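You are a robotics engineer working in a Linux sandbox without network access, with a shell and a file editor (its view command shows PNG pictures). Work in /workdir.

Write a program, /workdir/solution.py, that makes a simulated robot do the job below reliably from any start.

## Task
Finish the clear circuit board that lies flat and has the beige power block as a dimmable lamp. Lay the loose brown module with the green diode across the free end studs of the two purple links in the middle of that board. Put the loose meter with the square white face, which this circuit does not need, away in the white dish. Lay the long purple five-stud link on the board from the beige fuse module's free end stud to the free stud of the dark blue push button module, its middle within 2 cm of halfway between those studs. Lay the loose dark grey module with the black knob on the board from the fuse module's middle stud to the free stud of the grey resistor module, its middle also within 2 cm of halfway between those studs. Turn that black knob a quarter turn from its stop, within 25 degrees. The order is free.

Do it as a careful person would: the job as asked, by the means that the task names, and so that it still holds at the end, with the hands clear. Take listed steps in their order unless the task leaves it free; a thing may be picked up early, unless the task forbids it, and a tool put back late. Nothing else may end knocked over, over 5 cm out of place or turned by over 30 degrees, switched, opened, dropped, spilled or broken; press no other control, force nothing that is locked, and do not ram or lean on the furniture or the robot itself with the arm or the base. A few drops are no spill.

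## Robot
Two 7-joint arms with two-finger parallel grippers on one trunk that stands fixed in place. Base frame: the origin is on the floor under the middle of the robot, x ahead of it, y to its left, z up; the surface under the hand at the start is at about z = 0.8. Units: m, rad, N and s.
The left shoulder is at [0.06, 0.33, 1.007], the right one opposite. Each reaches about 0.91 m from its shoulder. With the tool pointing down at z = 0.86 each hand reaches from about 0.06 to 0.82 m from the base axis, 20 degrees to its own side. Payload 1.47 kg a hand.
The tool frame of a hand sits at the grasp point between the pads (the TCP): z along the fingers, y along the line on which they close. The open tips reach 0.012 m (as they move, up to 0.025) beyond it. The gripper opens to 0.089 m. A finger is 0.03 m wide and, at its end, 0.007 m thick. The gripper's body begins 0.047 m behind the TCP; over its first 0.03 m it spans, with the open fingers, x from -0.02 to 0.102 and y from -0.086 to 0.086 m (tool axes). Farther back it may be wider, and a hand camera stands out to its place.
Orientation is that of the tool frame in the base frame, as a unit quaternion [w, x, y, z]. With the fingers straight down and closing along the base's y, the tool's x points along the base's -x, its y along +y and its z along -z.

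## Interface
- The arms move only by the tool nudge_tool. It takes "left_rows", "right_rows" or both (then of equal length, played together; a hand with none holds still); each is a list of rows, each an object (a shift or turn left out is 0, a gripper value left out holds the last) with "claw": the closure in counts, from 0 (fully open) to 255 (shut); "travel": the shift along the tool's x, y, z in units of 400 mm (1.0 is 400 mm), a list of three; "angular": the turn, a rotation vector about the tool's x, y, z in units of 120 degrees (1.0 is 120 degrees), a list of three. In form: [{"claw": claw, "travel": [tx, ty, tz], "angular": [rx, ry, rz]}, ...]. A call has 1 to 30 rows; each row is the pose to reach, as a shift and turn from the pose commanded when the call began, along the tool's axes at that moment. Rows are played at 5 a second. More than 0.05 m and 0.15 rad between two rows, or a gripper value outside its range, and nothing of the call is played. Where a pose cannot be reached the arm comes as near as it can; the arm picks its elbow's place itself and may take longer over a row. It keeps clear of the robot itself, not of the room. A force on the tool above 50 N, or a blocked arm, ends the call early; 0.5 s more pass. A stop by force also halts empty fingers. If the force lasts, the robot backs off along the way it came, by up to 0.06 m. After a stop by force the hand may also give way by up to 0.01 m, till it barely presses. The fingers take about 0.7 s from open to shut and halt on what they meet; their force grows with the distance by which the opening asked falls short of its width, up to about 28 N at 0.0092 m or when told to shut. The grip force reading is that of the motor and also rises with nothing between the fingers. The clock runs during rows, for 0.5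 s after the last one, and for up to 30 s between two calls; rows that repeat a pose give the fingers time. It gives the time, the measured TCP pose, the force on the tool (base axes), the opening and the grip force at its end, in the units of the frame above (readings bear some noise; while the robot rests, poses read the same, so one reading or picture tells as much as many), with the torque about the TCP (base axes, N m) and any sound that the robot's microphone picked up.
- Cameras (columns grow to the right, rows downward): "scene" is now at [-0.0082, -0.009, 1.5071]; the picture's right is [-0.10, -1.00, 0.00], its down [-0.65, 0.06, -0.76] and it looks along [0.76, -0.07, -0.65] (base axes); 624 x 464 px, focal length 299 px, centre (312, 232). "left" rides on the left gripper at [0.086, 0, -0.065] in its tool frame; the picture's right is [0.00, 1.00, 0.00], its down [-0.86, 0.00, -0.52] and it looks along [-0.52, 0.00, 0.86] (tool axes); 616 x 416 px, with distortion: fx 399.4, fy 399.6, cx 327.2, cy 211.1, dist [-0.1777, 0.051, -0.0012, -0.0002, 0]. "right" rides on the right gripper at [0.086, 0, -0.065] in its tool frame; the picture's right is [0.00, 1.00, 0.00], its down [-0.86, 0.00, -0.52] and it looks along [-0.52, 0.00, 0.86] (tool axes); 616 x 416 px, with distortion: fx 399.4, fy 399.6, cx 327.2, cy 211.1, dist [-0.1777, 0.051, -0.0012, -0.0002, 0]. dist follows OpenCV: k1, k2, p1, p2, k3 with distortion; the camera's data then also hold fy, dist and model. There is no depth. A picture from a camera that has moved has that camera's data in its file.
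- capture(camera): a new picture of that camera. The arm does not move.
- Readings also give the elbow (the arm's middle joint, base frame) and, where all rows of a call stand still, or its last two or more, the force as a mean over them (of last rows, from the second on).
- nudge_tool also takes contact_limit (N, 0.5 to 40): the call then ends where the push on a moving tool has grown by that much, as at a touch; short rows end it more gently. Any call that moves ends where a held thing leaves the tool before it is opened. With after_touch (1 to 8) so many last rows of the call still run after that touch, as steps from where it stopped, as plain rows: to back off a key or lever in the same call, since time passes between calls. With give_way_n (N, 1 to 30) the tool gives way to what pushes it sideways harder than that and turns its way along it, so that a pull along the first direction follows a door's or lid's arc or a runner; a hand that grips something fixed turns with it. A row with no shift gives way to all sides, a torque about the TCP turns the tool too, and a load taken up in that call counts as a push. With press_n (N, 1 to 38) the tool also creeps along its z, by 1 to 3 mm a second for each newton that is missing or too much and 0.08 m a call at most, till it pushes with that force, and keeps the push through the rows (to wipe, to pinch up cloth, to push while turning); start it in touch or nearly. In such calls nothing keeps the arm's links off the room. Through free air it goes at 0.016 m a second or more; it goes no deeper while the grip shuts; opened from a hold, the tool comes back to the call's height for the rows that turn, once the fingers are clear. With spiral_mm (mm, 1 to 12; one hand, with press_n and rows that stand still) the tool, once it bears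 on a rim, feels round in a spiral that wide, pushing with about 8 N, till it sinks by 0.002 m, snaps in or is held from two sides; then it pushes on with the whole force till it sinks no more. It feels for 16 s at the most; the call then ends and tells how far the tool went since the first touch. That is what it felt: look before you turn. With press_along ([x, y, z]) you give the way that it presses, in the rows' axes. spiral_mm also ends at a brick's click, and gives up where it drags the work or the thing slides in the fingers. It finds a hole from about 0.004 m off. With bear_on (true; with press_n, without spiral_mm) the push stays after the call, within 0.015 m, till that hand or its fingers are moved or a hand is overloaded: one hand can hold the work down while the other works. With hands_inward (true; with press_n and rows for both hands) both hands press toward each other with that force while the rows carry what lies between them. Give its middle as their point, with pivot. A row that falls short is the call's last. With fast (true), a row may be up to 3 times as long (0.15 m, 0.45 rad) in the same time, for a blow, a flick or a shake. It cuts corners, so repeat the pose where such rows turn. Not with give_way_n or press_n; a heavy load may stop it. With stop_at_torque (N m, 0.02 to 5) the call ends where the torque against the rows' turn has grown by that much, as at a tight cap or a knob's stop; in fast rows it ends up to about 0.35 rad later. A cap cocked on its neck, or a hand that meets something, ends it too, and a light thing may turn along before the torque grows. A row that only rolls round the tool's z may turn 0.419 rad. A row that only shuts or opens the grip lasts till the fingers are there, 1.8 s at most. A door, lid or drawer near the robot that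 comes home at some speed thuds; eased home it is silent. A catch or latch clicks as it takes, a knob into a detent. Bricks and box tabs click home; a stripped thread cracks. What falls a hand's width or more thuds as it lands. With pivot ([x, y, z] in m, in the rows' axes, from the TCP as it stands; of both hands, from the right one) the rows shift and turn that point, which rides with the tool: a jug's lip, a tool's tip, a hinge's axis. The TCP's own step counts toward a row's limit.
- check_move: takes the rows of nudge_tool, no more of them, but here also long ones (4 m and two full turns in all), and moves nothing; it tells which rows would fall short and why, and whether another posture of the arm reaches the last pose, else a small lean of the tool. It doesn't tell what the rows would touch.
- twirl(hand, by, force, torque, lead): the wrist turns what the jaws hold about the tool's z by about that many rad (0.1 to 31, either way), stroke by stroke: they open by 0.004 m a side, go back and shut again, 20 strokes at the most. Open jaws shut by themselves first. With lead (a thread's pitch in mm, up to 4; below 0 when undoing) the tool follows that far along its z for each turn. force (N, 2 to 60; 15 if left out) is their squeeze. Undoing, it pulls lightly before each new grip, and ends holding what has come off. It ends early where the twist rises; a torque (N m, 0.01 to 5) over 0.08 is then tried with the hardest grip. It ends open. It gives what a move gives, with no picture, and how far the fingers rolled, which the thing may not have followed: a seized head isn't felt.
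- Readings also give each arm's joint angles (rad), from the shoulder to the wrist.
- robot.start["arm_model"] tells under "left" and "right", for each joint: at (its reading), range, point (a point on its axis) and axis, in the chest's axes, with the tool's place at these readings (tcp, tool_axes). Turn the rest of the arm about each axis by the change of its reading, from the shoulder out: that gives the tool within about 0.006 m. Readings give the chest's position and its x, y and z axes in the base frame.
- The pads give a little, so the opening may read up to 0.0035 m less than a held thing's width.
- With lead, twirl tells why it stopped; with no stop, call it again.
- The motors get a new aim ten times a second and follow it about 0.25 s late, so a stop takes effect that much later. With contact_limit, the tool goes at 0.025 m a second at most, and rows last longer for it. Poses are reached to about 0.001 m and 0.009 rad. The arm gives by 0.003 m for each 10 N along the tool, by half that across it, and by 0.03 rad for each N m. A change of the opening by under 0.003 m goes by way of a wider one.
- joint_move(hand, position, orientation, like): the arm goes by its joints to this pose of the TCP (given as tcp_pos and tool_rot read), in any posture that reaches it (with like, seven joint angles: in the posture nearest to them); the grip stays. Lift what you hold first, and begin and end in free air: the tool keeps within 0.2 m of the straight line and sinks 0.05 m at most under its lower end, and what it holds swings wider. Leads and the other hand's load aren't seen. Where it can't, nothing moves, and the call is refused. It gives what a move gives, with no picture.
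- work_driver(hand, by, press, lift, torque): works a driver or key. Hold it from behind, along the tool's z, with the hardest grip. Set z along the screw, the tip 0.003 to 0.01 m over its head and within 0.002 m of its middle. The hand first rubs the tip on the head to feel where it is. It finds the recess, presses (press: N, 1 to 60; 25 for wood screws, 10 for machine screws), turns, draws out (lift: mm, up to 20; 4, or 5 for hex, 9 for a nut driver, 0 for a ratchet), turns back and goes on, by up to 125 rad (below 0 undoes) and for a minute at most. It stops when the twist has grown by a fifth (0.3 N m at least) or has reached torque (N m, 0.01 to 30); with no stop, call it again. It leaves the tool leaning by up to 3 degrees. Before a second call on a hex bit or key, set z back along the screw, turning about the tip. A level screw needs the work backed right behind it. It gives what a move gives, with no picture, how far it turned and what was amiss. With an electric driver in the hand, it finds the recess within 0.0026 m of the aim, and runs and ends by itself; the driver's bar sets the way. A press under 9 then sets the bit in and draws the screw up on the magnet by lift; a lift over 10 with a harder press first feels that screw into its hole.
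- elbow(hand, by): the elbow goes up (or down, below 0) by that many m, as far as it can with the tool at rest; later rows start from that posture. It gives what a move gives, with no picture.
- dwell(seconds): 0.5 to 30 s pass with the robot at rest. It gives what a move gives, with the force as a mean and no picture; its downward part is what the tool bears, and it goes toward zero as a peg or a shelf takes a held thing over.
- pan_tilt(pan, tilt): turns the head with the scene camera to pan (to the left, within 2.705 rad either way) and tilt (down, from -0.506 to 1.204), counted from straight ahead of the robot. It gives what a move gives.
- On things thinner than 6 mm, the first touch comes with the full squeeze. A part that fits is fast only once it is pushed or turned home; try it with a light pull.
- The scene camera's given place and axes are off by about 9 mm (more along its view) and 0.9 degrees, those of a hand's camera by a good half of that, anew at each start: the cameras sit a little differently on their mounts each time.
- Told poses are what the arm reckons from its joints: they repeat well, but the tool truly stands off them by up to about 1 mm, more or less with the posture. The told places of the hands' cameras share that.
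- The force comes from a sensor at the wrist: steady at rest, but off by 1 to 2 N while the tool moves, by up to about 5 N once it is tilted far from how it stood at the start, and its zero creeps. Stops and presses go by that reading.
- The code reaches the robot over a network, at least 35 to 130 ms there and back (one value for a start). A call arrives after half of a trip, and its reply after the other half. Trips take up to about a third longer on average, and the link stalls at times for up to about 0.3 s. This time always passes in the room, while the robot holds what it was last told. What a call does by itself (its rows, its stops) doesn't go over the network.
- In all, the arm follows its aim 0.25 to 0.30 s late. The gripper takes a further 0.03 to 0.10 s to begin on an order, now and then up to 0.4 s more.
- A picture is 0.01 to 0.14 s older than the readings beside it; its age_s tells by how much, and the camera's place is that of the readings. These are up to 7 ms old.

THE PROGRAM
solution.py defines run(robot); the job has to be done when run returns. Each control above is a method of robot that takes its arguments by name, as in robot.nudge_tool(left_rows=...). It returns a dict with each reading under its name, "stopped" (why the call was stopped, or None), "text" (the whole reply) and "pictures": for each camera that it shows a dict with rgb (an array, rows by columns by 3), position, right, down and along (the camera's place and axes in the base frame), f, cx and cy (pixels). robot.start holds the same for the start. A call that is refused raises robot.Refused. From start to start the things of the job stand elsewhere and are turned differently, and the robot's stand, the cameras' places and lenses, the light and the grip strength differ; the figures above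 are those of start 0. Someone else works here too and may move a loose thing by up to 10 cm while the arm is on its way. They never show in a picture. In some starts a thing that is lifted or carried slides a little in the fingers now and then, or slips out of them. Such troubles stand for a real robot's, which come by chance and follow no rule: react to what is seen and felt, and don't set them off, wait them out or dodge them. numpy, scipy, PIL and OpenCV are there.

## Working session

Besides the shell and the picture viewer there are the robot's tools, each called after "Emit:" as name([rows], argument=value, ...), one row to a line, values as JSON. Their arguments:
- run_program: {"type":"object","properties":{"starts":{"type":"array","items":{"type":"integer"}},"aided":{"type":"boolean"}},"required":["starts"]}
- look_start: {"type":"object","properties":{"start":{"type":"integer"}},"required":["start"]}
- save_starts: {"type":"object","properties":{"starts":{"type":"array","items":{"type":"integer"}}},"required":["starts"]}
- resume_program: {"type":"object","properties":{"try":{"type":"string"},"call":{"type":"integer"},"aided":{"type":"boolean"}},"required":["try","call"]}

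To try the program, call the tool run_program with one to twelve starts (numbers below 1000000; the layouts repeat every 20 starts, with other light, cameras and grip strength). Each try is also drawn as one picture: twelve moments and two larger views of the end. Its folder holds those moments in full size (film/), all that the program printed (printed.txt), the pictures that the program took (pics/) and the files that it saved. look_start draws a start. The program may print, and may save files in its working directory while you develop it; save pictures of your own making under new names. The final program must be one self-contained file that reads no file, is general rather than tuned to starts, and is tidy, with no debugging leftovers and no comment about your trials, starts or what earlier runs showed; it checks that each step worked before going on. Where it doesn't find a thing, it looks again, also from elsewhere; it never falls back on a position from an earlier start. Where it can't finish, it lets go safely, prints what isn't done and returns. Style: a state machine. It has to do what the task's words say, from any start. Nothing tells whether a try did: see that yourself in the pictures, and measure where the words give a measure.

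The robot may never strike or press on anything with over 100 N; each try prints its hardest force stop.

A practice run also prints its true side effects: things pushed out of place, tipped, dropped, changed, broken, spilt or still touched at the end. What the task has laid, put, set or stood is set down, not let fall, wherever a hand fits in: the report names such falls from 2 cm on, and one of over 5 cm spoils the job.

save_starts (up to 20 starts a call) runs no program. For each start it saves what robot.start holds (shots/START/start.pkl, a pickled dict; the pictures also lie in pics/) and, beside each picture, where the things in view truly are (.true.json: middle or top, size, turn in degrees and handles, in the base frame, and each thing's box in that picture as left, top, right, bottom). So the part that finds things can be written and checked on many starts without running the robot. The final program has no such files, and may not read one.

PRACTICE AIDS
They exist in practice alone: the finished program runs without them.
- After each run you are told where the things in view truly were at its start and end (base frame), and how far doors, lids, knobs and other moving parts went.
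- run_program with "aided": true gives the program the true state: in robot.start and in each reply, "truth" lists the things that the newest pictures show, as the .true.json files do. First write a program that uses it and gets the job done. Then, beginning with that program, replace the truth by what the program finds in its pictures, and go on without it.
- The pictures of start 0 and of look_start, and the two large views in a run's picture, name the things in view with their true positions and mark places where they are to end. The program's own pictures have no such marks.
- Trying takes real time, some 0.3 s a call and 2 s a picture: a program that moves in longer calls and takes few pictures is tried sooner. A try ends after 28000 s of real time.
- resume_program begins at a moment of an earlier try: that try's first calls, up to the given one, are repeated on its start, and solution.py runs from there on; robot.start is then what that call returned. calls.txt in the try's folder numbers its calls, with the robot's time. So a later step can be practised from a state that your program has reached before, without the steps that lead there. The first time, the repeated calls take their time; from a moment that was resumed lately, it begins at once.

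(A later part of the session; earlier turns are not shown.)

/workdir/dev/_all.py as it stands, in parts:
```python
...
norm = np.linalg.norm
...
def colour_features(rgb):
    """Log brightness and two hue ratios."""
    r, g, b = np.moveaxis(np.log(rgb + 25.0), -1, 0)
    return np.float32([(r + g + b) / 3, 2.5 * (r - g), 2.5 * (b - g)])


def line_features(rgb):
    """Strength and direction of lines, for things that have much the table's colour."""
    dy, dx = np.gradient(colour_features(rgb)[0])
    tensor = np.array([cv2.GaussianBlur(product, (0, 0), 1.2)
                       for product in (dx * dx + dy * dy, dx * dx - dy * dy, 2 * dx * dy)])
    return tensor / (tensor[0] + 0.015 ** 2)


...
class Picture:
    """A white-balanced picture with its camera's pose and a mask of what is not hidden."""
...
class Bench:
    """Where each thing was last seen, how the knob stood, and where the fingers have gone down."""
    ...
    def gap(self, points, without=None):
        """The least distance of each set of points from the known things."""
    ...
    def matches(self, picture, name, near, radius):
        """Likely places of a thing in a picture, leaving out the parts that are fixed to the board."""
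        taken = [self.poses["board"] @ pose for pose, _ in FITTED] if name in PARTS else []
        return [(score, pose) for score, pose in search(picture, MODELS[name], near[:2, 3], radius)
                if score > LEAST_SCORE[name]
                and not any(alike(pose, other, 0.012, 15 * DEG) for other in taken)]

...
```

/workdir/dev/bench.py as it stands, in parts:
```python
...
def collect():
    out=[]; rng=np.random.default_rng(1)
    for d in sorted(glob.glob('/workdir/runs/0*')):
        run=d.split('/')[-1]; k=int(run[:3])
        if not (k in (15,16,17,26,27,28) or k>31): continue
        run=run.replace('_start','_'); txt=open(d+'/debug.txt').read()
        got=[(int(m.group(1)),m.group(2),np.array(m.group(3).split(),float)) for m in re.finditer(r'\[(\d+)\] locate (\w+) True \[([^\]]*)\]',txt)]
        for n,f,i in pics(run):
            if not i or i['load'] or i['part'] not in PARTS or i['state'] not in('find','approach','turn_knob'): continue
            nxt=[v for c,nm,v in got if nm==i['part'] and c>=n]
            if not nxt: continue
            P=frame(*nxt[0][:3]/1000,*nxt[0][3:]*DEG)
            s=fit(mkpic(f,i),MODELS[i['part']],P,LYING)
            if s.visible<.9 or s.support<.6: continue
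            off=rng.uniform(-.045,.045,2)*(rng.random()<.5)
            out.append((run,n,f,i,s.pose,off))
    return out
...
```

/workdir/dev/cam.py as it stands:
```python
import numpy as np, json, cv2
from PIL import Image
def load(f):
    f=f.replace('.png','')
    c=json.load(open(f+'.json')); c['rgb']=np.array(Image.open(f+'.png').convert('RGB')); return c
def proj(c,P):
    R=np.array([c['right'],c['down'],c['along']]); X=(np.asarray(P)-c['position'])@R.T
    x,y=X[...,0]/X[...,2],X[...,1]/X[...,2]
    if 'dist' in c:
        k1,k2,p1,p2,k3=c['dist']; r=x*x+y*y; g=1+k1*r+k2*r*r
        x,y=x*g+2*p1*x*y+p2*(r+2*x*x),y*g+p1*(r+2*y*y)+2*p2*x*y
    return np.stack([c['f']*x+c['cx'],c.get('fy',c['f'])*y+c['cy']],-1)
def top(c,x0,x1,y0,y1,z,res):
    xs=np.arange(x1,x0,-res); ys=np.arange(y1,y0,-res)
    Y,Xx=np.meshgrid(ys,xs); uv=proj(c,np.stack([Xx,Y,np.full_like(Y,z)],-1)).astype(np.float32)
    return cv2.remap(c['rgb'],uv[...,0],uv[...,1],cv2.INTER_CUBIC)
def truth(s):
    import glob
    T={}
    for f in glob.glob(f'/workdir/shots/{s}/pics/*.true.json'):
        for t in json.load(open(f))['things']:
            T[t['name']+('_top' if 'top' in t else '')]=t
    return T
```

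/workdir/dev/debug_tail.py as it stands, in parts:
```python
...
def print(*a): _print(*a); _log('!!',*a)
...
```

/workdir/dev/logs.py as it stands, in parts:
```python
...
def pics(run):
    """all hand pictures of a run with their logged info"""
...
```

```bash
cd /workdir && cat src/5_bench.py src/6_hand.py src/7_plan.py
```

```text
# ---------------------------------------------------------------- what is known of the bench

BASES = ("board", "dish")
PARTS = ("dimmer", "link", "meter", "diode")      # in this order, each leaves room for the fingers at the next
LEAST_SCORE = {"board": 0.35, "dish": 0.68, **dict.fromkeys(PARTS, 0.5)}     # of a match with the template
LEAST_MERIT = {"board": 0.7, "dish": 0.9, **dict.fromkeys(PARTS, 1.22)}      # of that plus the share of edges found
NUDGES = [frame(x, y) for x, y in itertools.product((0, -0.003, 0.003), repeat=2)]    # off shadows' edges
QUARTER_TURN = np.pi / 2


class Bench:
    """Where each thing was last seen, how the knob stood, and where the fingers have gone down."""

    def __init__(self):
        self.poses = {}
        self.knob = None
        self.link_face_up = True
        self.tried_grips = []

    def gap(self, points, without=None):
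        """The least distance of each set of points from the known things."""
        least = np.full(points.shape[:-2], np.inf)
        for name, pose in self.poses.items():
            for top, half in MODELS[name].blocks if name != without else ():
                x, y, z = np.moveaxis(apply(inv(pose @ top), points), -1, 0)
                outside = np.maximum(np.maximum(np.abs(x) - half[0], np.abs(y) - half[1]), z)
                least = np.minimum(least, outside.min(axis=-1))
        return least

    def is_bare(self, name, pose, margin=0.0):
        """Whether the thing would lie on the table alone there."""
        return self.gap(apply(on_table(pose), MODELS[name].underside), name) > margin

    def matches(self, picture, name, near, radius):
        """Likely places of a thing in a picture, leaving out the parts that are fixed to the board."""
        taken = [self.poses["board"] @ pose for pose, _ in FITTED] if name in PARTS else []
        return [(score, pose) for score, pose in search(picture, MODELS[name], near[:2, 3], radius)
                if score > LEAST_SCORE[name]
                and not any(alike(pose, other, 0.012, 15 * DEG) for other in taken)]

    def refine(self, picture, name, match):
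        """The exact pose for a match, which may lie on the table, on its seat or anyhow on other things."""
        model = MODELS[name]
        lying = best_fit(picture, model, [match @ nudge for nudge in NUDGES], LYING)
        if name in BASES or self.is_bare(name, lying.pose):
            return lying
        guesses = [slid_along_view(picture, match, height) for height in np.arange(0.002, 0.025, 0.005)]
        free = best_fit(picture, model, guesses, ANYHOW)
        home = self.homes(name)[0]
        guesses = [slid_along_view(picture, frame(*pose[:3, 3], yaw_of(pose)), home[2, 3] - pose[2, 3])
                   for pose in (match, free.pose)]
        seated = best_fit(picture, model, guesses, LYING)
        at_home = alike(seated.pose, home, 0.02, 30 * DEG) and seated.support > free.support - 0.08
        return seated if at_home else free

    def locate(self, picture, name, near, radius):
        """Look for a thing in a hand camera's picture and note its pose. Tells whether it was seen."""
        pose, best = None, LEAST_MERIT[name]
        for score, match in self.matches(picture, name, near, radius):
            sighting = self.refine(picture, name, match)
            if (merit := score + sighting.support * sighting.visible) > best:
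                pose, best = sighting.pose, merit
        if pose is None:
            return False
        if name == "dimmer" and (angle := knob_angle(picture, pose)) is not None:
            self.knob = angle
        if name == "link":
            self.link_face_up = shows_label(picture, pose)
        self.poses[name] = plus_end_first(picture, pose) if name == "diode" else pose
        return True

    def follow(self, picture, name):
        """Find the board or the dish again in a picture that shows only some of it."""
        sighting = fit(picture, MODELS[name], self.poses[name], LYING)
        if sighting.support > 0.42:
            self.poses[name] = sighting.pose
            return True
        return self.locate(picture, name, self.poses[name], 0.11)

    def homes(self, name):
        """The poses in which a part may end."""
        if name == "meter":
            home = raised(self.poses["dish"], 0.0035)
        else:
            home = self.poses["board"] @ SEATS[name]
        return [home @ frame(yaw=yaw) for yaw in np.arange(0, 2 * np.pi, MODELS[name].period)]

    def spare_spots(self, name, near):
        """Free places beside the board, handy for both arms, where a part can wait for a new grip."""
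        spots = [self.poses["board"] @ frame(x, y)
                 for x, y, _ in lattice(np.arange(-0.26, 0, 0.03), np.arange(-0.24, 0.25, 0.03), [0])]
        around = lattice(*[np.linspace(-1, 1, 9) * MODELS[name].half[0]] * 2, [0])
        free = [spot for spot in spots if self.gap(apply(spot, around), name) > 0.015]
        free.sort(key=lambda spot: norm(spot[:2, 3] - (0.55, 0)) + 0.3 * norm(spot[:2, 3] - near[:2, 3]))
        return free[:12:4]

    def is_home(self, name):
        if name not in self.poses or base_of(name) not in self.poses:
            return False
        offset = inv(self.homes(name)[0]) @ self.poses[name]
        if name == "meter":
            corners = apply(offset, MODELS[name].underside)
            return bool((np.abs(corners) < (0.053, 0.035, 0.01)).all())
        return bool((np.abs(offset[:3, 3]) < (0.005, 0.004, 0.005)).all() and tilt_of(offset) < 15 * DEG
                    and abs(wrap(yaw_of(offset), MODELS[name].period)) < 4 * DEG)

    def knob_is_set(self):
        return self.knob is not None and abs(self.knob - QUARTER_TURN) < 16 * DEG


def base_of(name):
    return "dish" if name == "meter" else "board"


# ---------------------------------------------------------------- the hands

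CAMERA_MOUNT = frame(0.086, 0, -0.065, yaw=np.pi / 2, roll=-31.13 * DEG)
TRAVEL_UNIT, TURN_UNIT = 0.4, 120 * DEG
HOVER = 0.04           # height of a hand over its working pose, before and after the work
CARRY_HEIGHT = 0.05    # of a part over the table, unless it has to pass over something
CLEARANCE = 0.007
CLIMBS = ((0, 0), (0.12, 0), (0.12, 1), (0.18, 0), (0.18, 1))    # least height of a route, slant toward the robot
SIDESTEPS = ((0, 0), (-0.06, 0), (-0.11, 0))
BOWS = (0, 0.06, -0.06, 0.11, -0.11)
# Ways in which a part may have shifted between the pads, in the tool's axes.
SLIPS = [frame(x, 0, 0.022 + z, pitch=pitch) @ frame(z=-0.022)
         for x, z, pitch in lattice((-0.008, 0, 0.008), (0, 0.003), (-0.3, 0, 0.3))]


class Setback(Exception):
    """A step did not work out."""


class NoWay(Setback):
    """An arm can't get to a pose."""


def claw_count(opening):
    return int(np.clip(round(255 * (1 - opening / FULL_OPENING)), 0, 255))


def routes(start, goal):
    """Lists of tool poses from start to goal: straight, bowed, by a sidestep, or over the top."""
    turn = wrap(yaw_of(goal) - yaw_of(start))
    swings = turn, turn - np.copysign(2 * np.pi, turn)
    sidesteps = sorted(itertools.product(SIDESTEPS, repeat=2), key=norm)
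    ends = [(frame(*leave) @ start, frame(*arrive) @ goal) for leave, arrive in sidesteps]
    ends += [[frame(*max(0, TABLE_Z + level - pose[2, 3]) * np.array([-back, 0, 1])) @ pose
              for pose in (start, goal)] for level, back in CLIMBS]
    for (first, last), bow, swing in itertools.product(ends, BOWS, swings):
        way = last[:3, 3] - first[:3, 3]
        steps = 1 + int(max(np.hypot(norm(way), 2.5 * bow) / 0.08, abs(swing) / 1.4))
        poses = between(first, frame(yaw=-swing) @ last, steps)
        for pose, share in zip(poses, np.arange(1, steps + 1) / steps):
            pose[:] = frame(yaw=share * swing) @ pose
            pose[:3, 3] = first[:3, 3] + share * way + bow * np.sin(np.pi * share) * unit(np.cross(UP, way))
        route = [start, first, *poses, goal]
        yield [pose for before, pose in zip(route, route[1:]) if not np.allclose(before, pose)]


class Hand:
    """One arm with its gripper and camera."""

    def __init__(self, robot, name, bench):
        self.robot, self.name, self.bench = robot, name, bench
        self.arm = Arm(robot.start, name)
        self.rest_pose = frame(0.32, 0.23 * self.arm.side, 1.22) @ FINGERS_DOWN
        self.others = np.zeros((1, 3)), np.zeros(1)       # balls of the other arm at rest
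        self.rest_angles = self.arm.postures(self.rest_pose[None], self.others)[0]
        self.correction = np.eye(4)     # of the camera's mount
        self.offset = np.zeros(3)       # brings the tool's readings in line with the camera's places
        self.load = None        # name of the part in the fingers
        self.grip = None        # its pose in the tool's axes
        self.note(robot.start)

    def note(self, reply):
        w, x, y, z = reply[f"{self.name}_tool_rot"]
        self.pose = frame(*reply[f"{self.name}_tcp_pos"] + self.offset)
        self.pose[:3, :3] = Rotation.from_quat([x, y, z, w]).as_matrix()
        self.angles = np.array(reply[f"{self.name}_joint angles"])
        self.opening = reply[f"{self.name}_width"]
        self.force = np.array(reply[f"{self.name}_contact_force"])
        if self.load and self.opening < STUD / 2:
            name, self.load = self.load, None
            self.bench.poses[name] = on_table(self.pose @ self.grip)
            raise Setback(f"the {name} slipped out of the fingers")
        return reply["stopped"]

    def picture(self):
        shot = self.robot.capture(camera=self.name)["pictures"][self.name]
        pose = camera_pose(shot) @ inv(CAMERA_MOUNT)
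        pose[2, 3] = self.pose[2, 3]
        self.offset += pose[:3, 3] - self.pose[:3, 3]
        self.pose = pose
        picture = Picture(shot, self.correction)
        for box in finger_boxes(self.opening):
            picture.hide(apply(self.pose, box))
        return picture

    def play(self, rows, **options):
        return self.note(self.robot.nudge_tool(**{f"{self.name}_rows": rows}, **options))

    def open_to(self, opening):
        if abs(opening - self.opening) > 0.003:
            self.play([{"claw": claw_count(opening)}])

    def glide(self, goal, step=0.015, **options):
        """A short straight move. Gives the reason if it was stopped."""
        distance, angle = apart(self.pose, goal)
        steps = min(29, 1 + int(max(distance / step, angle / 0.1)))
        rows = [{"travel": (pose[:3, 3] / TRAVEL_UNIT).tolist(),
                 "angular": (Rotation.from_matrix(pose[:3, :3]).as_rotvec() / TURN_UNIT).tolist()}
                for pose in between(np.eye(4), inv(self.pose) @ goal, steps)]
        return self.play(rows + rows[-1:], **options)

    def rise(self, height=HOVER):
        if stopped := self.glide(raised(self.pose, height), step=0.008):
            raise Setback(stopped)

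    def get_clear(self):
        height = apply(self.pose, self.outline())[:, 2].min() - TABLE_Z
        if height < HOVER - 0.005:
            self.rise(HOVER + 0.01 - height)

    def lower(self, goal):
        """Creep down to a pose, but no farther than the first touch."""
        for _ in range(4):
            before = self.pose[2, 3]
            self.glide(goal, step=0.0008, contact_limit=1.5)
            if self.pose[2, 3] - goal[2, 3] < 0.006 or before - self.pose[2, 3] < 0.0005:
                return

    def swing_to(self, pose, angles):
        x, y, z, w = Rotation.from_matrix(pose[:3, :3]).as_quat()
        try:
            reply = self.robot.joint_move(hand=self.name, position=(pose[:3, 3] - self.offset).tolist(),
                                          orientation=[w, x, y, z], like=angles.tolist())
        except self.robot.Refused as refusal:
            self.arm.refused.append(angles)
            raise NoWay(refusal) from refusal
        if stopped := self.note(reply):
            raise Setback(stopped)

    def outline(self):
        points = hand_outline(self.opening)
        return np.r_[points, apply(self.grip, MODELS[self.load].underside)] if self.load else points

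    def passes(self, tools):
        """Whether the hand and its load keep their distance from all things through these poses."""
        points = apply(tools, self.outline())
        gaps = np.minimum(self.bench.gap(points, self.load), points[..., 2].min(axis=1) - TABLE_Z - 0.02)
        return gaps.min() > min(CLEARANCE, gaps[0], gaps[-1]) - 0.001

    def postures_along(self, route):
        """Joint angles for each pose of a route, or None if the arm can't go that way freely."""
        if not self.passes(np.array([self.pose, *route])):
            return None
        postures = [self.angles]
        for pose in route:
            (angles,), (cost,) = self.arm.postures(pose[None], self.others, postures[-1])
            if np.isinf(cost):
                return None
            postures.append(angles)
        sweep = np.vstack([np.linspace(a, b, 10) for a, b in zip(postures, postures[1:])])
        return postures[1:] if self.passes(self.arm.forward(sweep)[0]) else None

    def take_route(self, goal):
        for route in routes(self.pose, goal):
            if postures := self.postures_along(route):
                for pose, angles in zip(route, postures):
                    self.swing_to(pose, angles)
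                return
        raise NoWay(f"the {self.name} arm has no free way")

    def travel(self, goal):
        """Go through free air to a pose, round or over the things, or else by way of the rest pose."""
        if max(apart(self.pose, goal)) < 0.02:
            self.glide(goal)
            return
        try:
            self.take_route(goal)
        except NoWay:
            if not self.load and goal is not self.rest_pose:
                self.travel(self.rest_pose)
            self.take_route(goal)

    def costs(self, tools):
        """How awkward each tool pose of an array is for this arm; infinite if out of reach."""
        return self.arm.postures(tools.reshape(-1, 4, 4), self.others)[1].reshape(tools.shape[:-2])

    def work_costs(self, tools, opening, part):
        """The same for poses down among the things, where the fingers need room too."""
        points = apply(tools, hand_outline(opening))
        gaps = np.where(points[..., 2].min(axis=-1) > TABLE_Z, self.bench.gap(points, part), -1)
        costs = np.full(gaps.shape, np.inf)
        free = gaps > 0.0004
        costs[free] = self.costs(raised(tools[free], HOVER)) + 500 * np.maximum(0.003 - gaps[free], 0)
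        return costs


# ---------------------------------------------------------------- choosing grips and views

@dataclass
class Pinch:
    """A way to hold a part."""
    spot: np.ndarray      # between the fingertips, in the part's axes
    width: float
    cost: float
    may_lean: bool
    swivel: float = 0.0   # by which the shutting fingers turn the part on the table

    def opening(self, play):
        span = (self.width + 2 * FINGER_HALF_WIDTH * abs(np.sin(self.swivel))) / np.cos(self.swivel)
        return min(span + play, FULL_OPENING)


def pinches(width, height, cost, places=(0,), turns=(0,), shifts=(0,)):
    """Pinches at places along a part, with the fingers turned and their pads shifted sideways."""
    return [Pinch(frame(x, z=height, yaw=turn * DEG) @ frame(shift), width,
                  cost + 400 * x ** 2 + 60 * abs(shift), may_lean=width > STUD and not shift)
            for x, turn, shift in itertools.product(places, turns, shifts)]


SHIFTS = (0, -0.009, 0.009)
PINCHES = {
    "dimmer": (pinches(0.021, 0.0018, 0)
               + pinches(KNOB, 0.016, 3, turns=(0, 45, 90, 135), shifts=SHIFTS)),
    "diode": (pinches(0.021, 0.0018, 0) + pinches(0.021, 0.0018, 0.5, (-0.018, 0.018))
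              + pinches(0.021, 0.0018, 2.5, (-0.027, 0.027), shifts=SHIFTS)
              + pinches(0.077, 0.0018, 3, turns=(90,), shifts=SHIFTS)
              + pinches(STUD, PLATE, 9, (-GRID, GRID), (0, 90), SHIFTS)),
    "link": (pinches(0.014, 0.0012, 0, GRID * np.arange(-2, 3), shifts=SHIFTS)
             + [Pinch(frame(z=0.0012), 0.014, 3, True, swivel * DEG) for swivel in (-45, 45)]
             + pinches(STUD, PLATE, 9, GRID * np.arange(-2, 3), (90,), SHIFTS)),
    "meter": (pinches(0.029, 0.007, 0, shifts=SHIFTS) + pinches(0.029, 0.012, 1, shifts=SHIFTS)
              + pinches(0.0367, 0.012, 0.6, turns=(90,), shifts=SHIFTS)),
}
PITCHES = DEG * np.arange(-40, 41, 10)       # leans of the hand in the plane of its pads
ROLLS = DEG * np.array([0, -4, 4, -8, 8])    # and across it, where one fingertip rises off the table
PLAYS = ((0.014, 0), (0.007, 0.5))           # how much wider than the part the fingers come, and the cost
RELEASE_PLAY = 0.005
CLOSE_VIEW, WIDE_VIEW = frame(z=-0.12), frame(x=0.08, z=-0.21)    # the tool, seen from what it looks at


@dataclass
class Pick:
    hand: Hand
    tool: np.ndarray      # where the fingers shut, in the part's axes
    opening: float
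    width: float
    swivel: float = 0.0


def pinch_pose(turn, pitch, roll, width):
    """The tool pinching at the origin, near the lowest corner of its fingers."""
    tool = frame(roll=roll) @ frame(pitch=pitch) @ FINGERS_DOWN
    bite = np.array([(FINGER_HALF_WIDTH * np.clip(pitch / 0.25, -0.8, 0.8), 0, tip_reach(width))])
    (x, y, _), = apply(tool, bite)
    return frame(yaw=turn) @ frame(-x, -y, -lowest(tool, width)) @ tool


def destinations(bench, name, near, going_home):
    """Poses where a part can be set down, with their costs: at home, or else on a spare spot."""
    homes = bench.homes(name)
    if going_home:
        return np.array(homes), np.zeros(len(homes))
    options = [(frame(*spot[:3, 3], yaw_of(homes[0]) + turn),
                0.3 * rank + 0.6 * abs(wrap(turn, MODELS[name].period)))
               for rank, spot in enumerate(bench.spare_spots(name, near))
               for turn in np.arange(4) * np.pi / 2]
    return map(np.array, zip(*options))


def plan_pick(hands, bench, name, going_home):
    """The hand and grip that take a part most easily to its home or a spare spot, if any do."""
    goals, goal_costs = destinations(bench, name, bench.poses[name], going_home)
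    best, least = None, np.inf
    for roll, (play, play_cost), pinch, hand in itertools.product(ROLLS, PLAYS, PINCHES[name], hands):
        ways = lattice((0, np.pi), PITCHES, [roll])
        leans = np.abs(ways[:, 1])
        costs = pinch.cost + play_cost + 3 * (leans + leans ** 2) + abs(roll) * (8 + 1200 * play)
        worth = (costs < least) & (pinch.may_lean | (leans + abs(roll) == 0))
        swivel = frame(yaw=pinch.swivel)
        if not worth.any() or pinch.swivel and not bench.is_bare(name, bench.poses[name] @ swivel):
            continue
        tools = np.array([pinch.spot @ pinch_pose(*way, pinch.width) for way in ways[worth]])
        picking = bench.poses[name] @ swivel @ tools
        repeats = sum(norm(picking[:, :3, 3] - spot, axis=1) < 0.003 for spot in bench.tried_grips)
        costs = costs[worth] + repeats + hand.work_costs(picking, pinch.opening(play), name)
        tools, costs = tools[costs < least], costs[costs < least]
        if not len(tools):
            continue
        laying = hand.work_costs(goals @ tools[:, None], pinch.width + RELEASE_PLAY, name)
        costs += (laying + goal_costs).min(axis=1)
        if costs.min() < least:
            least = costs.min()
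            best = Pick(hand, swivel @ tools[costs.argmin()], pinch.opening(play), pinch.width, pinch.swivel)
    return best


def plan_knob(hands, bench):
    """The hand and its turn that leave the most room for twisting the knob."""
    tools = np.array([raised(pinch_pose(turn, 0, 0, KNOB), 0.016) for turn in np.arange(8) * np.pi / 4])
    sweep = np.array([frame(yaw=turn) for turn in np.linspace(-0.3, 1.9, 12)])
    costs = np.array([hand.work_costs(bench.poses["dimmer"] @ tools[:, None] @ sweep, 0.03, "dimmer").max(axis=1)
                      for hand in hands]) + 0.3 * np.abs(tools[:, 1, 0])
    if np.isinf(costs.min()) or not bench.is_bare("dimmer", bench.poses["dimmer"]):
        return None
    which, way = np.unravel_index(costs.argmin(), costs.shape)
    return Pick(hands[which], tools[way], 0.03, KNOB)


def vantage(hand, point, view, spins=(0,)):
    """The easiest tool pose that looks at a point on the table, and its cost."""
    x, y = point[:2] - hand.arm.shoulder[:2]
    ways = lattice(DEG * np.arange(0, 46, 15), hand.arm.side * DEG * np.arange(0, 31, 15),
                   DEG * np.arange(-90, 91, 45), (0, 0.03, 0.06))
    tools = np.array([frame(*point[:2], TABLE_Z + 0.01, np.arctan2(y, x), -lean, inward) @ FINGERS_DOWN
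                      @ frame(z=-back, yaw=turn) @ view for lean, inward, turn, back in ways])
    spun = tools[:, None] @ np.array([frame(yaw=spin) for spin in spins])
    roomy = hand.bench.gap(apply(spun, hand_outline(FULL_OPENING))) > 0.015
    costs = np.where(roomy, hand.costs(spun), np.inf).max(axis=1) + np.abs(ways) @ (1, 1.5, 0.3, 20)
    return tools[costs.argmin()], costs.min()
```

```bash
cd /workdir && cat src/8_job.py; cat dev/debug_tail.py
```

```text
# ---------------------------------------------------------------- the state machine

HEAD_TURNS = ((-0.1, 0.85), (-0.5, 0.95), (0.4, 0.85))
LOOKOUTS = [frame(x, y) for x, y in ((-0.25, -0.15), (-0.25, -0.35), (0, -0.25), (0, 0), (0, 0.22), (-0.22, 0.15))]
CALIBRATION_SPINS = DEG * np.array([-80, 0, 80])
POISE = 0.008          # height of a part over its place for the last look
MOST_TRIES, MOST_STEPS = 16, 400


class State(Enum):
    START = auto()
    SURVEY = auto()
    CHOOSE = auto()
    FIND = auto()
    PLAN = auto()
    APPROACH = auto()
    TURN_KNOB = auto()
    SWIVEL = auto()
    GRASP = auto()
    CARRY = auto()
    ALIGN = auto()
    SET_DOWN = auto()
    RECOVER = auto()
    FINISH = auto()
    DONE = auto()


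class Job:
    """Each state is the method of its name; it does one step, checks it and gives the next state."""

    def __init__(self, robot):
        self.robot = robot
        self.bench = Bench()
        self.hands = [Hand(robot, name, self.bench) for name in HANDS]
        for hand, other in zip(self.hands, self.hands[::-1]):
            (centres,), radii = other.arm.balls(other.rest_angles)
            hand.others = centres, radii
        self.hand = self.hands[0]       # the hand at work; the other one rests
        self.scene = None               # the head camera's picture, till something is moved
        self.unsure = {*PARTS, "dish"}  # things that need a look
        self.tries = Counter()
        self.calibrated = self.inspected = False
        self.part = self.pick = self.goal = None
        self.going_home = self.twisting = False

    def run(self):
        state = State.START
        for step in itertools.count():
            if state is State.DONE:
                return self.report()
            if step >= MOST_STEPS:
                state = State.FINISH
            try:
                state = getattr(self, state.name.lower())()
            except (Setback, self.robot.Refused) as trouble:
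                print(f"{state.name}: {trouble}")
                state = State.DONE if state is State.FINISH else State.RECOVER

    # -- states

    def start(self):
        for hand in self.hands:
            hand.swing_to(hand.rest_pose, hand.rest_angles[0])
        return State.SURVEY

    def survey(self):
        """Find the board, and use it to learn how each hand's camera sits on its mount."""
        for hint in self.hints("board", frame(0.6)):
            self.bench.poses["board"] = hint
            if all(self.calibrate(hand) for hand in self.hands):
                self.calibrated = True
                return State.CHOOSE
        raise Setback("the board is not to be seen")

    def choose(self):
        """Look at what is in doubt, then take the next part; one that gives trouble waits for the others."""
        for name in BASES + PARTS:
            if name in self.unsure and self.tries[name] < MOST_TRIES:
                self.part = name
                return State.FIND
        for name in sorted(PARTS, key=lambda part: self.tries[part] >= MOST_TRIES // 2):
            known = self.unsure.isdisjoint((name, base_of(name)))
            if known and not self.is_finished(name) and self.tries[name] < MOST_TRIES:
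                self.part, self.inspected = name, False
                return State.PLAN
        if self.inspected:
            return State.FINISH
        self.inspected = True
        self.unsure.update(set(PARTS) - {self.part})
        return State.CHOOSE

    def find(self):
        for place, view, radius in self.places_to_look(self.part):
            if self.look_at(place, view) and self.bench.locate(self.hand.picture(), self.part, place, radius):
                self.unsure.discard(self.part)
                return State.CHOOSE
        self.tries[self.part] += MOST_TRIES // 2
        raise Setback(f"the {self.part} is not to be seen")

    def plan(self):
        """Choose the hand and grip. The knob is turned first, while its module lies firm on the table."""
        bench, name = self.bench, self.part
        self.tries[name] += 1
        self.twisting = name == "dimmer" and not bench.knob_is_set()
        self.going_home = not self.twisting
        self.pick = plan_knob(self.hands, bench) if self.twisting else plan_pick(self.hands, bench, name, True)
        if self.pick is None:
            self.going_home = self.twisting = False
            self.pick = plan_pick(self.hands, bench, name, False)
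        if self.pick is None:
            raise Setback(f"no hand can get a grip on the {name}")
        return State.APPROACH

    def approach(self):
        """Bring the open fingers over the part and see whether it still lies there."""
        hand = self.use(self.pick.hand)
        before = self.bench.poses[self.part]
        self.scene = None
        hand.open_to(self.pick.opening + 0.012)
        hand.travel(raised(before @ self.pick.tool, HOVER))
        if not self.bench.locate(hand.picture(), self.part, before, 0.06):
            return State.FIND
        if not alike(before, self.bench.poses[self.part], 0.005, 6 * DEG, MODELS[self.part].period):
            return State.CHOOSE
        self.bench.poses[self.part] = facing(self.bench.poses[self.part], before)
        if self.twisting:
            return State.TURN_KNOB
        return State.SWIVEL if self.pick.swivel else State.GRASP

    def turn_knob(self):
        """Twist the knob, bearing lightly on it so that its module doesn't turn along."""
        hand = self.hand
        if self.bench.knob is None:
            raise Setback("the knob's pointer is not to be seen")
        if self.bench.knob_is_set():
            return State.PLAN
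        self.pinch()
        shares = np.r_[np.zeros(6), np.linspace(0, 1, 16), 1]
        turn = (QUARTER_TURN - self.bench.knob) / TURN_UNIT
        hand.play([{"angular": [0, 0, float(share * turn)]} for share in shares], press_n=4)
        hand.open_to(self.pick.opening)
        hand.rise()
        self.bench.knob = None
        seen = self.bench.locate(hand.picture(), self.part, self.bench.poses[self.part], 0.03)
        return State.CHOOSE if seen else State.FIND

    def swivel(self):
        """Turn a part toward the arm by nearly shutting the fingers on it at a slant."""
        self.straddle()
        for play in (0.003, 0.012):
            self.hand.open_to(self.pick.width + play)
        self.hand.rise()
        return State.FIND

    def grasp(self):
        hand = self.hand
        self.pinch()
        hand.load, hand.grip = self.part, inv(self.pick.tool)
        hand.rise()
        self.watch_load()
        return State.CARRY

    def carry(self):
        """Take the part over its place, or over a spare spot."""
        hand = self.hand
        goals, costs = destinations(self.bench, self.part, hand.pose, self.going_home)
        costs += hand.work_costs(goals @ inv(hand.grip), hand.opening + RELEASE_PLAY, self.part)
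        if np.isinf(costs.min()):
            raise Setback(f"the {self.part} can't be set down there with this grip")
        self.goal = goals[costs.argmin()]
        hand.travel(raised(self.goal, min(HOVER, TABLE_Z + CARRY_HEIGHT - self.goal[2, 3])) @ inv(hand.grip))
        return State.ALIGN

    def align(self):
        """See the part and its place in one picture, and correct till the one is over the other."""
        hand, base = self.hand, base_of(self.part)
        leeway = 1 if self.going_home and base == "board" else 5
        for _ in range(6):
            picture = self.watch_load()
            if self.going_home:
                if not self.bench.follow(picture, base):
                    self.unsure.add(base)
                    raise Setback(f"the {base} is not under the hand")
                self.goal = facing(self.bench.homes(self.part)[0], self.goal)
            offset = inv(self.goal) @ hand.pose @ hand.grip
            if norm(offset[:2, 3]) > 0.012 or tilt_of(offset) > 8 * DEG:
                return State.CARRY
            if (alike(offset, np.eye(4), leeway * 0.0008, leeway * DEG)
                    and tilt_of(offset) < 4 * DEG and offset[2, 3] < 2 * POISE):
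                return State.SET_DOWN
            hand.glide(raised(self.goal, POISE) @ inv(hand.grip), step=0.004, contact_limit=4)
        raise Setback(f"the {self.part} does not come over its place")

    def set_down(self):
        """Lay the part down without pressing it onto the studs."""
        hand = self.hand
        hand.lower(raised(self.goal, -0.004) @ inv(hand.grip))
        if self.going_home and (hand.pose @ hand.grip)[2, 3] > self.goal[2, 3] + 0.005:
            raise Setback(f"the {self.part} meets something above its place")
        self.let_go()
        return State.FIND

    def recover(self):
        """Get the hand clear. A part that is still held goes to a spare spot, else straight down."""
        hand = self.hand
        self.scene = None
        if not self.calibrated:
            self.tries["board"] += MOST_TRIES // 2
            return State.START if self.tries["board"] < MOST_TRIES else State.FINISH
        self.tries[self.part] += 1
        self.unsure.add(self.part)
        if hand.load and self.going_home:
            self.going_home = False
            hand.get_clear()
            return State.CARRY
        self.empty_hand()
        return State.CHOOSE

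    def finish(self):
        self.empty_hand()
        self.hand.travel(self.hand.rest_pose)
        return State.DONE

    # -- steps that the states share

    def use(self, hand):
        if hand is not self.hand:
            self.hand.travel(self.hand.rest_pose)
            self.hand = hand
        return hand

    def hints(self, name, near):
        """Places where the head camera may be seeing a thing, looking round if need be."""
        tried = []
        for k, (pan, tilt) in enumerate(HEAD_TURNS):
            if k or self.scene is None:
                self.hand.travel(self.hand.rest_pose)
                self.robot.pan_tilt(pan=pan, tilt=tilt)
                self.scene = Picture(self.robot.capture(camera="scene")["pictures"]["scene"])
            matches = self.bench.matches(self.scene, name, near, 0.52)
            matches.sort(key=lambda match: -match[0] - 0.15 * (self.bench.gap(match[1][None, :3, 3], name) > 0))
            for _, pose in matches[:2]:
                if not any(alike(pose, other, 0.04, np.pi) for other in tried):
                    tried.append(pose)
                    yield pose

    def places_to_look(self, name):
        """Where it was last, where the head camera sees it, and then all round the board."""
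        board = self.bench.poses["board"]
        if name in self.bench.poses:
            yield self.bench.poses[name], CLOSE_VIEW, 0.08
            yield self.bench.poses[name], WIDE_VIEW, 0.18
        for hint in self.hints(name, board):
            yield hint, CLOSE_VIEW, 0.08
        for lookout in LOOKOUTS:
            yield board @ lookout, WIDE_VIEW, 0.2

    def look_at(self, place, view):
        """Bring a hand camera over a place, if one gets there."""
        options = [(hand, *vantage(hand, place[:3, 3], view)) for hand in self.hands]
        options.sort(key=lambda option: option[2] + (option[0] is not self.hand))
        for hand, pose, cost in options:
            if np.isfinite(cost):
                with suppress(NoWay):
                    self.use(hand).travel(pose)
                    hand.open_to(FULL_OPENING)
                    return True
        return False

    def calibrate(self, hand):
        bench, model = self.bench, MODELS["board"]
        middle = (bench.poses["board"] @ SEATS["diode"])[:3, 3]
        pose, cost = vantage(hand, middle, CLOSE_VIEW, CALIBRATION_SPINS)
        if np.isinf(cost):
            return False
        pictures, poses = [], []
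        for spin in CALIBRATION_SPINS:
            self.use(hand).travel(pose @ frame(yaw=spin))
            picture = hand.picture()
            guesses = [slid_along_view(picture, match, height)
                       for _, match in bench.matches(picture, "board", bench.poses["board"], 0.06)[:2]
                       for height in np.linspace(-0.015, 0.015, 6)]
            if not guesses or (sighting := best_fit(picture, model, guesses, LEVEL)).support < 0.45:
                return False
            pictures.append(picture)
            poses.append(sighting.pose)
        bench.poses["board"], hand.correction = solve_mount(pictures, poses)
        return True

    def straddle(self):
        """Go down round the part, feeling for the floor under a shallow grip."""
        hand, pick, pose = self.hand, self.pick, self.bench.poses[self.part]
        goal = pose @ pick.tool
        self.bench.tried_grips.append(goal[:3, 3])
        floor = lowest(goal, STUD) if pick.width == STUD else TABLE_Z
        feel = lowest(goal, pick.width) < floor + 0.003
        hand.open_to(pick.opening)
        for height, step in ((0.015, 0.005), (0.004 * feel, 0.003)):
            if stopped := hand.glide(raised(goal, height), step, contact_limit=5):
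                raise Setback(stopped)
        if feel:
            lift = lowest(goal, pick.opening) - floor
            hand.lower(raised(goal, -lift - 0.004))
            if hand.pose[2, 3] > goal[2, 3] - lift + 0.004:
                raise Setback(f"the fingers don't get down beside the {self.part}")
            if pick.width > STUD:
                hand.rise(lift)

    def pinch(self):
        """Take hold of the part and check that the fingers stop at its width."""
        hand, pick = self.hand, self.pick
        self.straddle()
        hand.open_to(0)
        if abs(hand.opening - pick.width) > min(0.0045, pick.width / 2):
            width = hand.opening
            hand.open_to(pick.opening)
            raise Setback(f"the fingers shut to {width:.3f} m on the {self.part}")

    def watch_load(self):
        """See how the part lies in the fingers now. Gives the picture, with the part blanked out."""
        hand, model = self.hand, MODELS[self.part]
        picture = hand.picture()
        sighting = fit(picture, model, hand.pose @ hand.grip, HELD)
        slid = best_fit(picture, model, [hand.pose @ slip @ hand.grip for slip in SLIPS], ANYHOW)
        if slid.support > sighting.support + 0.1:
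            sighting = slid
        if sighting.support > 0.35:
            hand.grip = inv(hand.pose) @ sighting.pose
        elif self.going_home:
            raise Setback(f"the {self.part} lies oddly in the fingers")
        picture.hide(apply(hand.pose @ hand.grip, model.corners))
        return picture

    def let_go(self):
        hand = self.hand
        self.bench.poses[hand.load] = hand.pose @ hand.grip
        self.unsure.add(hand.load)
        hand.load = None
        hand.open_to(hand.opening + RELEASE_PLAY)
        hand.rise()

    def empty_hand(self):
        hand = self.hand
        if hand.load:
            hand.lower(raised(hand.pose, TABLE_Z - apply(hand.pose, hand.outline())[:, 2].min()))
            self.let_go()
        hand.open_to(max(hand.opening, RELEASE_PLAY))
        hand.get_clear()

    def is_finished(self, name):
        return (name not in self.unsure and self.bench.is_home(name)
                and (name != "dimmer" or self.bench.knob_is_set()))

    def report(self):
        undone = [f"the {name} is not in its place" for name in PARTS
                  if name in self.unsure or not self.bench.is_home(name)]
        undone += [] if self.bench.knob_is_set() else ["the knob is not at a quarter turn"]
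        undone += [] if self.bench.link_face_up else ["the link lies face down"]
        print("Not done: " + "; ".join(undone) if undone else "All parts are in place and the knob is set.")


def run(robot):
    Job(robot).run()


# ======== development logging (not part of the final file)
import pickle, time
np.set_printoptions(suppress=True, linewidth=220)
_out=open('debug.txt','w',buffering=1); _print=print
def _log(*a): _print(*a,file=_out)
def print(*a): _print(*a); _log('!!',*a)
_NAMES={'board':'flat circuit board','dish':'weighing dish','dimmer':'speed control module','diode':'green diode module','link':'five-stud link','meter':'meter module'}
def _six(T): return np.round(np.r_[T[:3,3]*1000,Rotation.from_matrix(T[:3,:3]).as_euler('ZYX',degrees=True)],1)
class _Spy:
    def __init__(s,r): s.r=r; s.start=r.start; s.Refused=r.Refused; s.n=0; s.truth={}; s.t=0; s.log=[]
    def __getattr__(s,k):
        def f(**kw):
            s.n+=1
            rep=getattr(s.r,k)(**kw); s.t=rep.get('t',s.t)
            if k=='capture':
                s.truth={t['name']:t for t in rep.get('truth',[]) if 'centre' in t}
            if rep.get('stopped'): _log(f'      [{s.n}] {k} stopped: {rep["stopped"][:150]}')
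            for l in rep['text'].split('\n'):
                if any(w in l.lower() for w in('sound','heard','thud','click')): _log(f'      [{s.n}] {l[:150]}')
            s.log.append((s.n,k,{a:b for a,b in rep.items() if a not in('pictures','text')}))
            return rep
        return f
def _cmp(name,pose):
    t=_spy.truth.get(_NAMES[name])
    if not t: return ''
    c=apply(pose,np.array([[0,0,t['size'][2]/2]]))[0]
    yaw=wrap(yaw_of(pose)-(t['yaw']+(90 if name=='board' else 0))*DEG,MODELS[name].period)/DEG
    k=_spy.truth.get('speed knob',{}).get('now') if name=='dimmer' else ''
    return f"ERR {np.round((c-t['centre'])*1000,1)} yaw {yaw:.1f} tilt {tilt_of(pose)/DEG:.1f}/{t['tilt']} {k}"
def _wrap(cls,name,after):
    old=getattr(cls,name)
    def new(self,*a,**k):
        r=old(self,*a,**k)
        try: after(self,r,*a)
        except Exception as e: _log('LOGERR',name,repr(e))
        return r
    setattr(cls,name,new)
_wrap(Bench,'refine',lambda s,r,p,n,m: _log(f'        refine {n} {_six(r.pose)} sup {r.support:.2f} vis {r.visible:.2f}'))
_wrap(Bench,'matches',lambda s,r,p,n,*a: _log(f'        matches {n}',[(round(sc,2),*np.round(P[:2,3],3).tolist(),round(yaw_of(P)/DEG)) for sc,P in r]))
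_wrap(Bench,'locate',lambda s,r,p,n,*a: _log(f'    [{_spy.n}] locate {n} {r}',*( [_six(s.poses[n]),_cmp(n,s.poses[n]),'home',s.is_home(n) if n in PARTS else '',f'knob {s.knob and s.knob/DEG}' if n=='dimmer' else ''] if r else [])))
_wrap(Bench,'follow',lambda s,r,p,n: _log(f'    [{_spy.n}] follow {n} {r} sup {fit(p,MODELS[n],s.poses[n],LYING).support:.2f}',_six(s.poses[n]),_cmp(n,s.poses[n])))
def _held(s,r):
    P=s.hand.pose@s.hand.grip
    _log(f'    [{_spy.n}] held {s.part} vs plan',_six(s.pick.tool@s.hand.grip),f'w {s.hand.opening}',_cmp(s.part,P),'off',_six(inv(s.goal)@P) if s.goal is not None else '')
_wrap(Job,'watch_load',_held)
_wrap(Job,'calibrate',lambda s,r,h: _log(f'    [{_spy.n}] calibrate {h.name} {r}',_six(h.correction),_six(s.bench.poses['board']),_cmp('board',s.bench.poses['board'])))
_wrap(Job,'plan',lambda s,r: _log('    pick',s.pick.hand.name,_six(s.pick.tool@FINGERS_DOWN),round(s.pick.opening,3),'knob' if s.twisting else ''))
_wrap(Job,'pinch',lambda s,r: _log('    pinched',s.hand.opening,'tool err',_six(inv(s.bench.poses[s.part]@s.pick.tool)@s.hand.pose),s.hand.force))
_wrap(Hand,'lower',lambda s,r,g: _log('    lowered: part z',round((s.pose@s.grip)[2,3],4),'off',_six(inv(g@s.grip)@s.pose@s.grip),s.force) if s.load else _log('    felt table at',round(lowest(s.pose,s.opening),4),s.force))
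_oldpic=Hand.picture
def _pic(s):
    before=s.pose; p=_oldpic(s)
    _spy.log.append((_spy.n,'pic',dict(hand=s.name,corr=s.correction,opening=s.opening,load=s.load,grip=s.grip,read=before,pose=s.pose,poses=dict(s.bench.poses),truth=_spy.truth,state=_state[0],part=_state[1])))
    return p
Hand.picture=_pic
_state=[None,None]
def _announce(name):
    old=getattr(Job,name)
    def new(self):
        _state[:]=name,self.part
        if name!='choose': _log(f'== {name} {self.part} call {_spy.n} t={_spy.t} cpu={time.process_time():.0f}')
        return old(self)
    setattr(Job,name,new)
for _s in State:
    if _s is not State.DONE: _announce(_s.name.lower())
def run(robot):
    global _spy
    _spy=_Spy(robot); t0=time.time()
    try: Job(_spy).run()
    finally:
        pickle.dump(_spy.log,open('log.pkl','wb')); _log('calls',_spy.n,'t',_spy.t,'cpu',round(time.process_time()))
```

```bash
cd /workdir/dev && ls && cat logs.py && ls ../shots | head -50 | tr '\n' ' ' && nproc && ls ../runs | tail -30 | tr '\n' ' '
```

```text
_all.py
a.png
acc.py
b.png
b2.py
b3.py
base.py
bench.py
cam.py
debug_tail.py
dishfit.py
dishstat.py
drop_tail.py
drops.py
ed.py
fp.py
label.py
lib.py
logs.py
m_hand.png
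m_scene0.png
m_scene1.png
mont.py
moves.py
reach.py
show.sh
slips.py
swivel_tail.py
t1.py
t10.py
t11.py
t2.py
t3.py
t4.py
t5.py
t6.py
t7.py
t8.py
t9.py
tab.py
verdict.py
from lib import *
def run_dir(run):
    a,_,b=str(run).partition('_'); return glob.glob(f'/workdir/runs/{int(a):03d}_start{b or "*"}')[0]
def pics(run):
    """all hand pictures of a run with their logged info"""
    d=run_dir(run); log=pickle.load(open(d+'/log.pkl','rb'))
    files=sorted(f[:-4] for f in glob.glob(d+'/pics/*.png'))
    caps=[n for n,k,_ in log if k=='capture']
    files=files[-len(caps):]
    info={n:v for n,k,v in log if k=='pic'}
    for n,f in zip(caps,files):
        yield n,f,info.get(n)
def mkpic(f,i):
    c=load(f)
    if i is None: return Picture(c)
    p=Picture(c,i['corr'])
    for box in finger_boxes(i['opening']): p.hide(apply(i['pose'],box))
    return p
def crop(p,pt,half=.05,size=400,rgb=None):
    c=p.project(np.array([pt]))[0]; r=half*p.pixels_per_metre(np.array(pt))
    s=size/2/r; M=np.float32([[s,0,size/2-s*c[0]],[0,s,size/2-s*c[1]]])
    im=cv2.warpAffine(np.uint8(np.clip(p.rgb,0,255)),M,(size,size),flags=cv2.INTER_CUBIC)
    return im,(lambda P: p.project(P)@M[:,:2].T+M[:,2])
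def rect(p,n,P,z=PLATE,sc=10000,pad=.006,gamma=.7):
    m=MODELS[n]; hx,hy=m.half+pad
    xs,ys=np.meshgrid(np.arange(-hx,hx,1/sc),np.arange(hy,-hy,-1/sc))
    im=p.sample(p.project(apply(P,np.stack([xs,ys,xs*0+z],-1))))[0]; im=np.uint8(255*np.clip(im/255,0,1)**gamma)
    for q in m.points:
        if abs(q[2]-z)<.001: cv2.circle(im,(int(round((q[0]+hx)*sc)),int(round((hy-q[1])*sc))),2,(0,255,0),-1)
    return im
class FakeRobot: Refused=RuntimeError
def restore(run,call):
    """a Job as it stood after that call"""
    d=run_dir(run); r=FakeRobot(); r.start=start(int(d.split('start')[1])%20); J=Job(r)
    for n,k,v in pickle.load(open(d+'/log.pkl','rb')):
        if n>call: break
        if 'left_tcp_pos' in v:
            for h in J.hands: h.load=None; h.note(v)
        if k=='pic':
            J.bench.poses=dict(v['poses']); h=J.hand=J.hands[HANDS.index(v['hand'])]; h.correction=v['corr']; h.grip=v['grip']; J.part=v['part']; load=v['load']
    J.hand.load=load
    return J
0 1 10 11 12 13 14 15 16 17 18 19 2 20 21 22 23 24 25 26 27 28 29 3 30 31 32 33 34 35 36 37 38 39 4 5 6 7 8 9 2
027_start49 027_start50 027_start52 027_start53 027_start55 027_start56 027_start57 028_start268853 028_start376951 028_start556786 028_start654159 028_start684702 028_start724985 028_start776836 028_start778820 028_start834824 028_start883388 028_start968127 028_start989230 029_start11 029_start14 029_start4 029_start7 030_start11 030_start14 030_start4 030_start7 031_start24 031_start27 031_start31 
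```

```bash
cd /workdir/dev && cat lib.py | head -50; cat > hint.py <<'E'
# scene-camera hints for the parts, using the first scene picture of earlier runs
from logs import *
import re,sys,inspect
cv2.setNumThreads(1)
def cases():
    for d in sorted(glob.glob('/workdir/runs/02[678]_*')):
        run=d.split('/')[-1].replace('_start','_')
        P=list(pics(run)); sc=[(n,f) for n,f,i in P if i is None][0]
        first={}
        for m in re.finditer(r'\[(\d+)\] locate (\w+) True \[([^\]]*)\]',open(d+'/debug.txt').read()):
            first.setdefault(m.group(2),np.array(m.group(3).split(),float))
        board=[i['poses']['board'] for n,f,i in P if i and i['state']=='find'][0]
        yield run,sc[1],board,first
def one(c):
    run,f,board,first=c; p=Picture(load(f)); b=S.Bench(); b.poses['board']=board; out=[]
    for name in NAMES:
        ms=b.matches(p,name,board,.52)
        ms.sort(key=lambda m:-m[0]-.15*(b.gap(m[1][None,:3,3],name)>0))
        k=[j for j,m in enumerate(ms) if norm(m[1][:2,3]-first[name][:2]/1000)<.05]
        out.append((k[0],round(ms[k[0]][0],2)) if k else (9,0))
    return out
NAMES=sys.argv[1:]
from multiprocessing import Pool
C=list(cases())
for w in (0,.3):
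    S.features_for=lambda m,rgb,w=w: np.r_[colour_features(rgb),w*line_features(rgb)[1:]] if w else colour_features(rgb)
    with Pool(2) as p: R=p.map(one,C)
    for j,n in enumerate(NAMES): print(w,n,[r[j][0] for r in R],np.percentile([r[j][1] for r in R],[0,10,50]))
E
OMP_NUM_THREADS=1 timeout 550 python3 hint.py dimmer
```

```text
import glob,sys,json,pickle,time
import numpy as np, cv2
from PIL import Image
from cam import load,truth
src=''.join(open(f).read() for f in sorted(glob.glob('/workdir/src/[0-9]_*.py')))
open('/workdir/dev/_all.py','w').write(src)
from _all import *
import _all as S
np.set_printoptions(suppress=True,linewidth=200)
NAMES={'board':'flat circuit board','dish':'weighing dish','dimmer':'speed control module','diode':'green diode module','link':'five-stud link','meter':'meter module'}
def tpose(T,n):
    t=T.get(NAMES[n])
    if t is None and NAMES[n]+'_top' in T:
        t=T[NAMES[n]+'_top']; return frame(*t['top'][:2],.8,t['yaw']*DEG)
    return None if t is None else frame(*t['centre'][:2],t['foot_top_z'][0],(t['yaw']+(90 if n=='board' else 0))*DEG)
def err(n,a,b):
    return np.round(np.r_[(a[:3,3]-b[:3,3])*1000,wrap(yaw_of(a)-yaw_of(b),MODELS[n].period)/DEG],1)
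def overlay(pic,items,sc=2,adjust=np.eye(4)):
    im=cv2.resize(np.uint8(np.clip(pic.rgb*(.6+.4*pic.clear[...,None])+np.array([0,0,40])*(1-pic.clear[...,None]),0,255)),None,fx=sc,fy=sc,interpolation=cv2.INTER_CUBIC)
    for n,pose in items:
        pts,found,nr,st=find_edges(pic,MODELS[n],pose,.0006); px=pic.project(apply(pose,pts),adjust)
        for p,f,s in zip(px,found,st):
            ok=s>.5 and norm(p-f)<1.2
            cv2.circle(im,tuple(np.int32(np.round((p+.5)*sc-.5))),1 if sc>1 else 0,(0,255,0) if ok else (255,0,0),-1)
    return im
def grid(ims,cols,out='/workdir/dev/a.png'):
    h=max(i.shape[0] for i in ims);w=max(i.shape[1] for i in ims)
    W=np.zeros((-(-len(ims)//cols)*h,cols*w,3),np.uint8)
    for k,i in enumerate(ims): W[k//cols*h:k//cols*h+i.shape[0],k%cols*w:k%cols*w+i.shape[1]]=i
    Image.fromarray(W).save(out)
def told_cam(c):
    T=frame(*c['position']); T[:3,:3]=Rotation.from_matrix(np.transpose([c['right'],c['down'],c['along']])).as_matrix(); return T
def tool_of(st,h):
    T=frame(*st[h+'_tcp_pos']); T[:3,:3]=Rotation.from_quat(st[h+'_tool_rot'],scalar_first=True).as_matrix(); return T
def start(s): return pickle.load(open(f'/workdir/shots/{s}/start.pkl','rb'))
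def rpic(run,name,w=.089,corr=np.eye(4)):
    d=glob.glob(f'/workdir/runs/{run}_*')[0]; s=int(d.split('start')[-1].split('_')[0])%20; st=start(s); h=name.split('_')[1]
    c=load(f'{d}/pics/{name}')
    if h=='scene': return Picture(c)
    p=Picture(c,corr); p.tool=told_cam(c)@inv(CAMERA_MOUNT)
    for box in finger_boxes(w): p.hide(apply(p.tool,box))
    return p
def six(T): return np.round(np.r_[T[:3,3]*1000,Rotation.from_matrix(T[:3,:3]).as_euler('ZYX',degrees=True)],2)
def post_gap(arm,q,b):
    c,r=arm.balls(np.atleast_2d(q))
    dx=np.maximum(np.abs(c[...,0]-(b[0]-.405))-.02,0); dy=np.maximum(np.abs(c[...,1]-(b[1]-.535))-.1,0)
    return (np.hypot(dx,dy)-r).min(axis=1)
0 dimmer [0, 0, 0, 0, 0, 0, 0, 0, 0, 0, 0, 0, 0, 0, 0, 0, 0, 0, 0, 0, 0, 0, 0, 0, 0, 0, 0, 0, 0, 0, 0, 0] [0.76  0.77  0.805]
0.3 dimmer [0, 0, 0, 0, 0, 0, 0, 0, 0, 0, 0, 0, 0, 0, 0, 0, 0, 0, 0, 0, 0, 0, 0, 0, 0, 0, 0, 0, 0, 0, 0, 0] [0.76  0.771 0.805]
```

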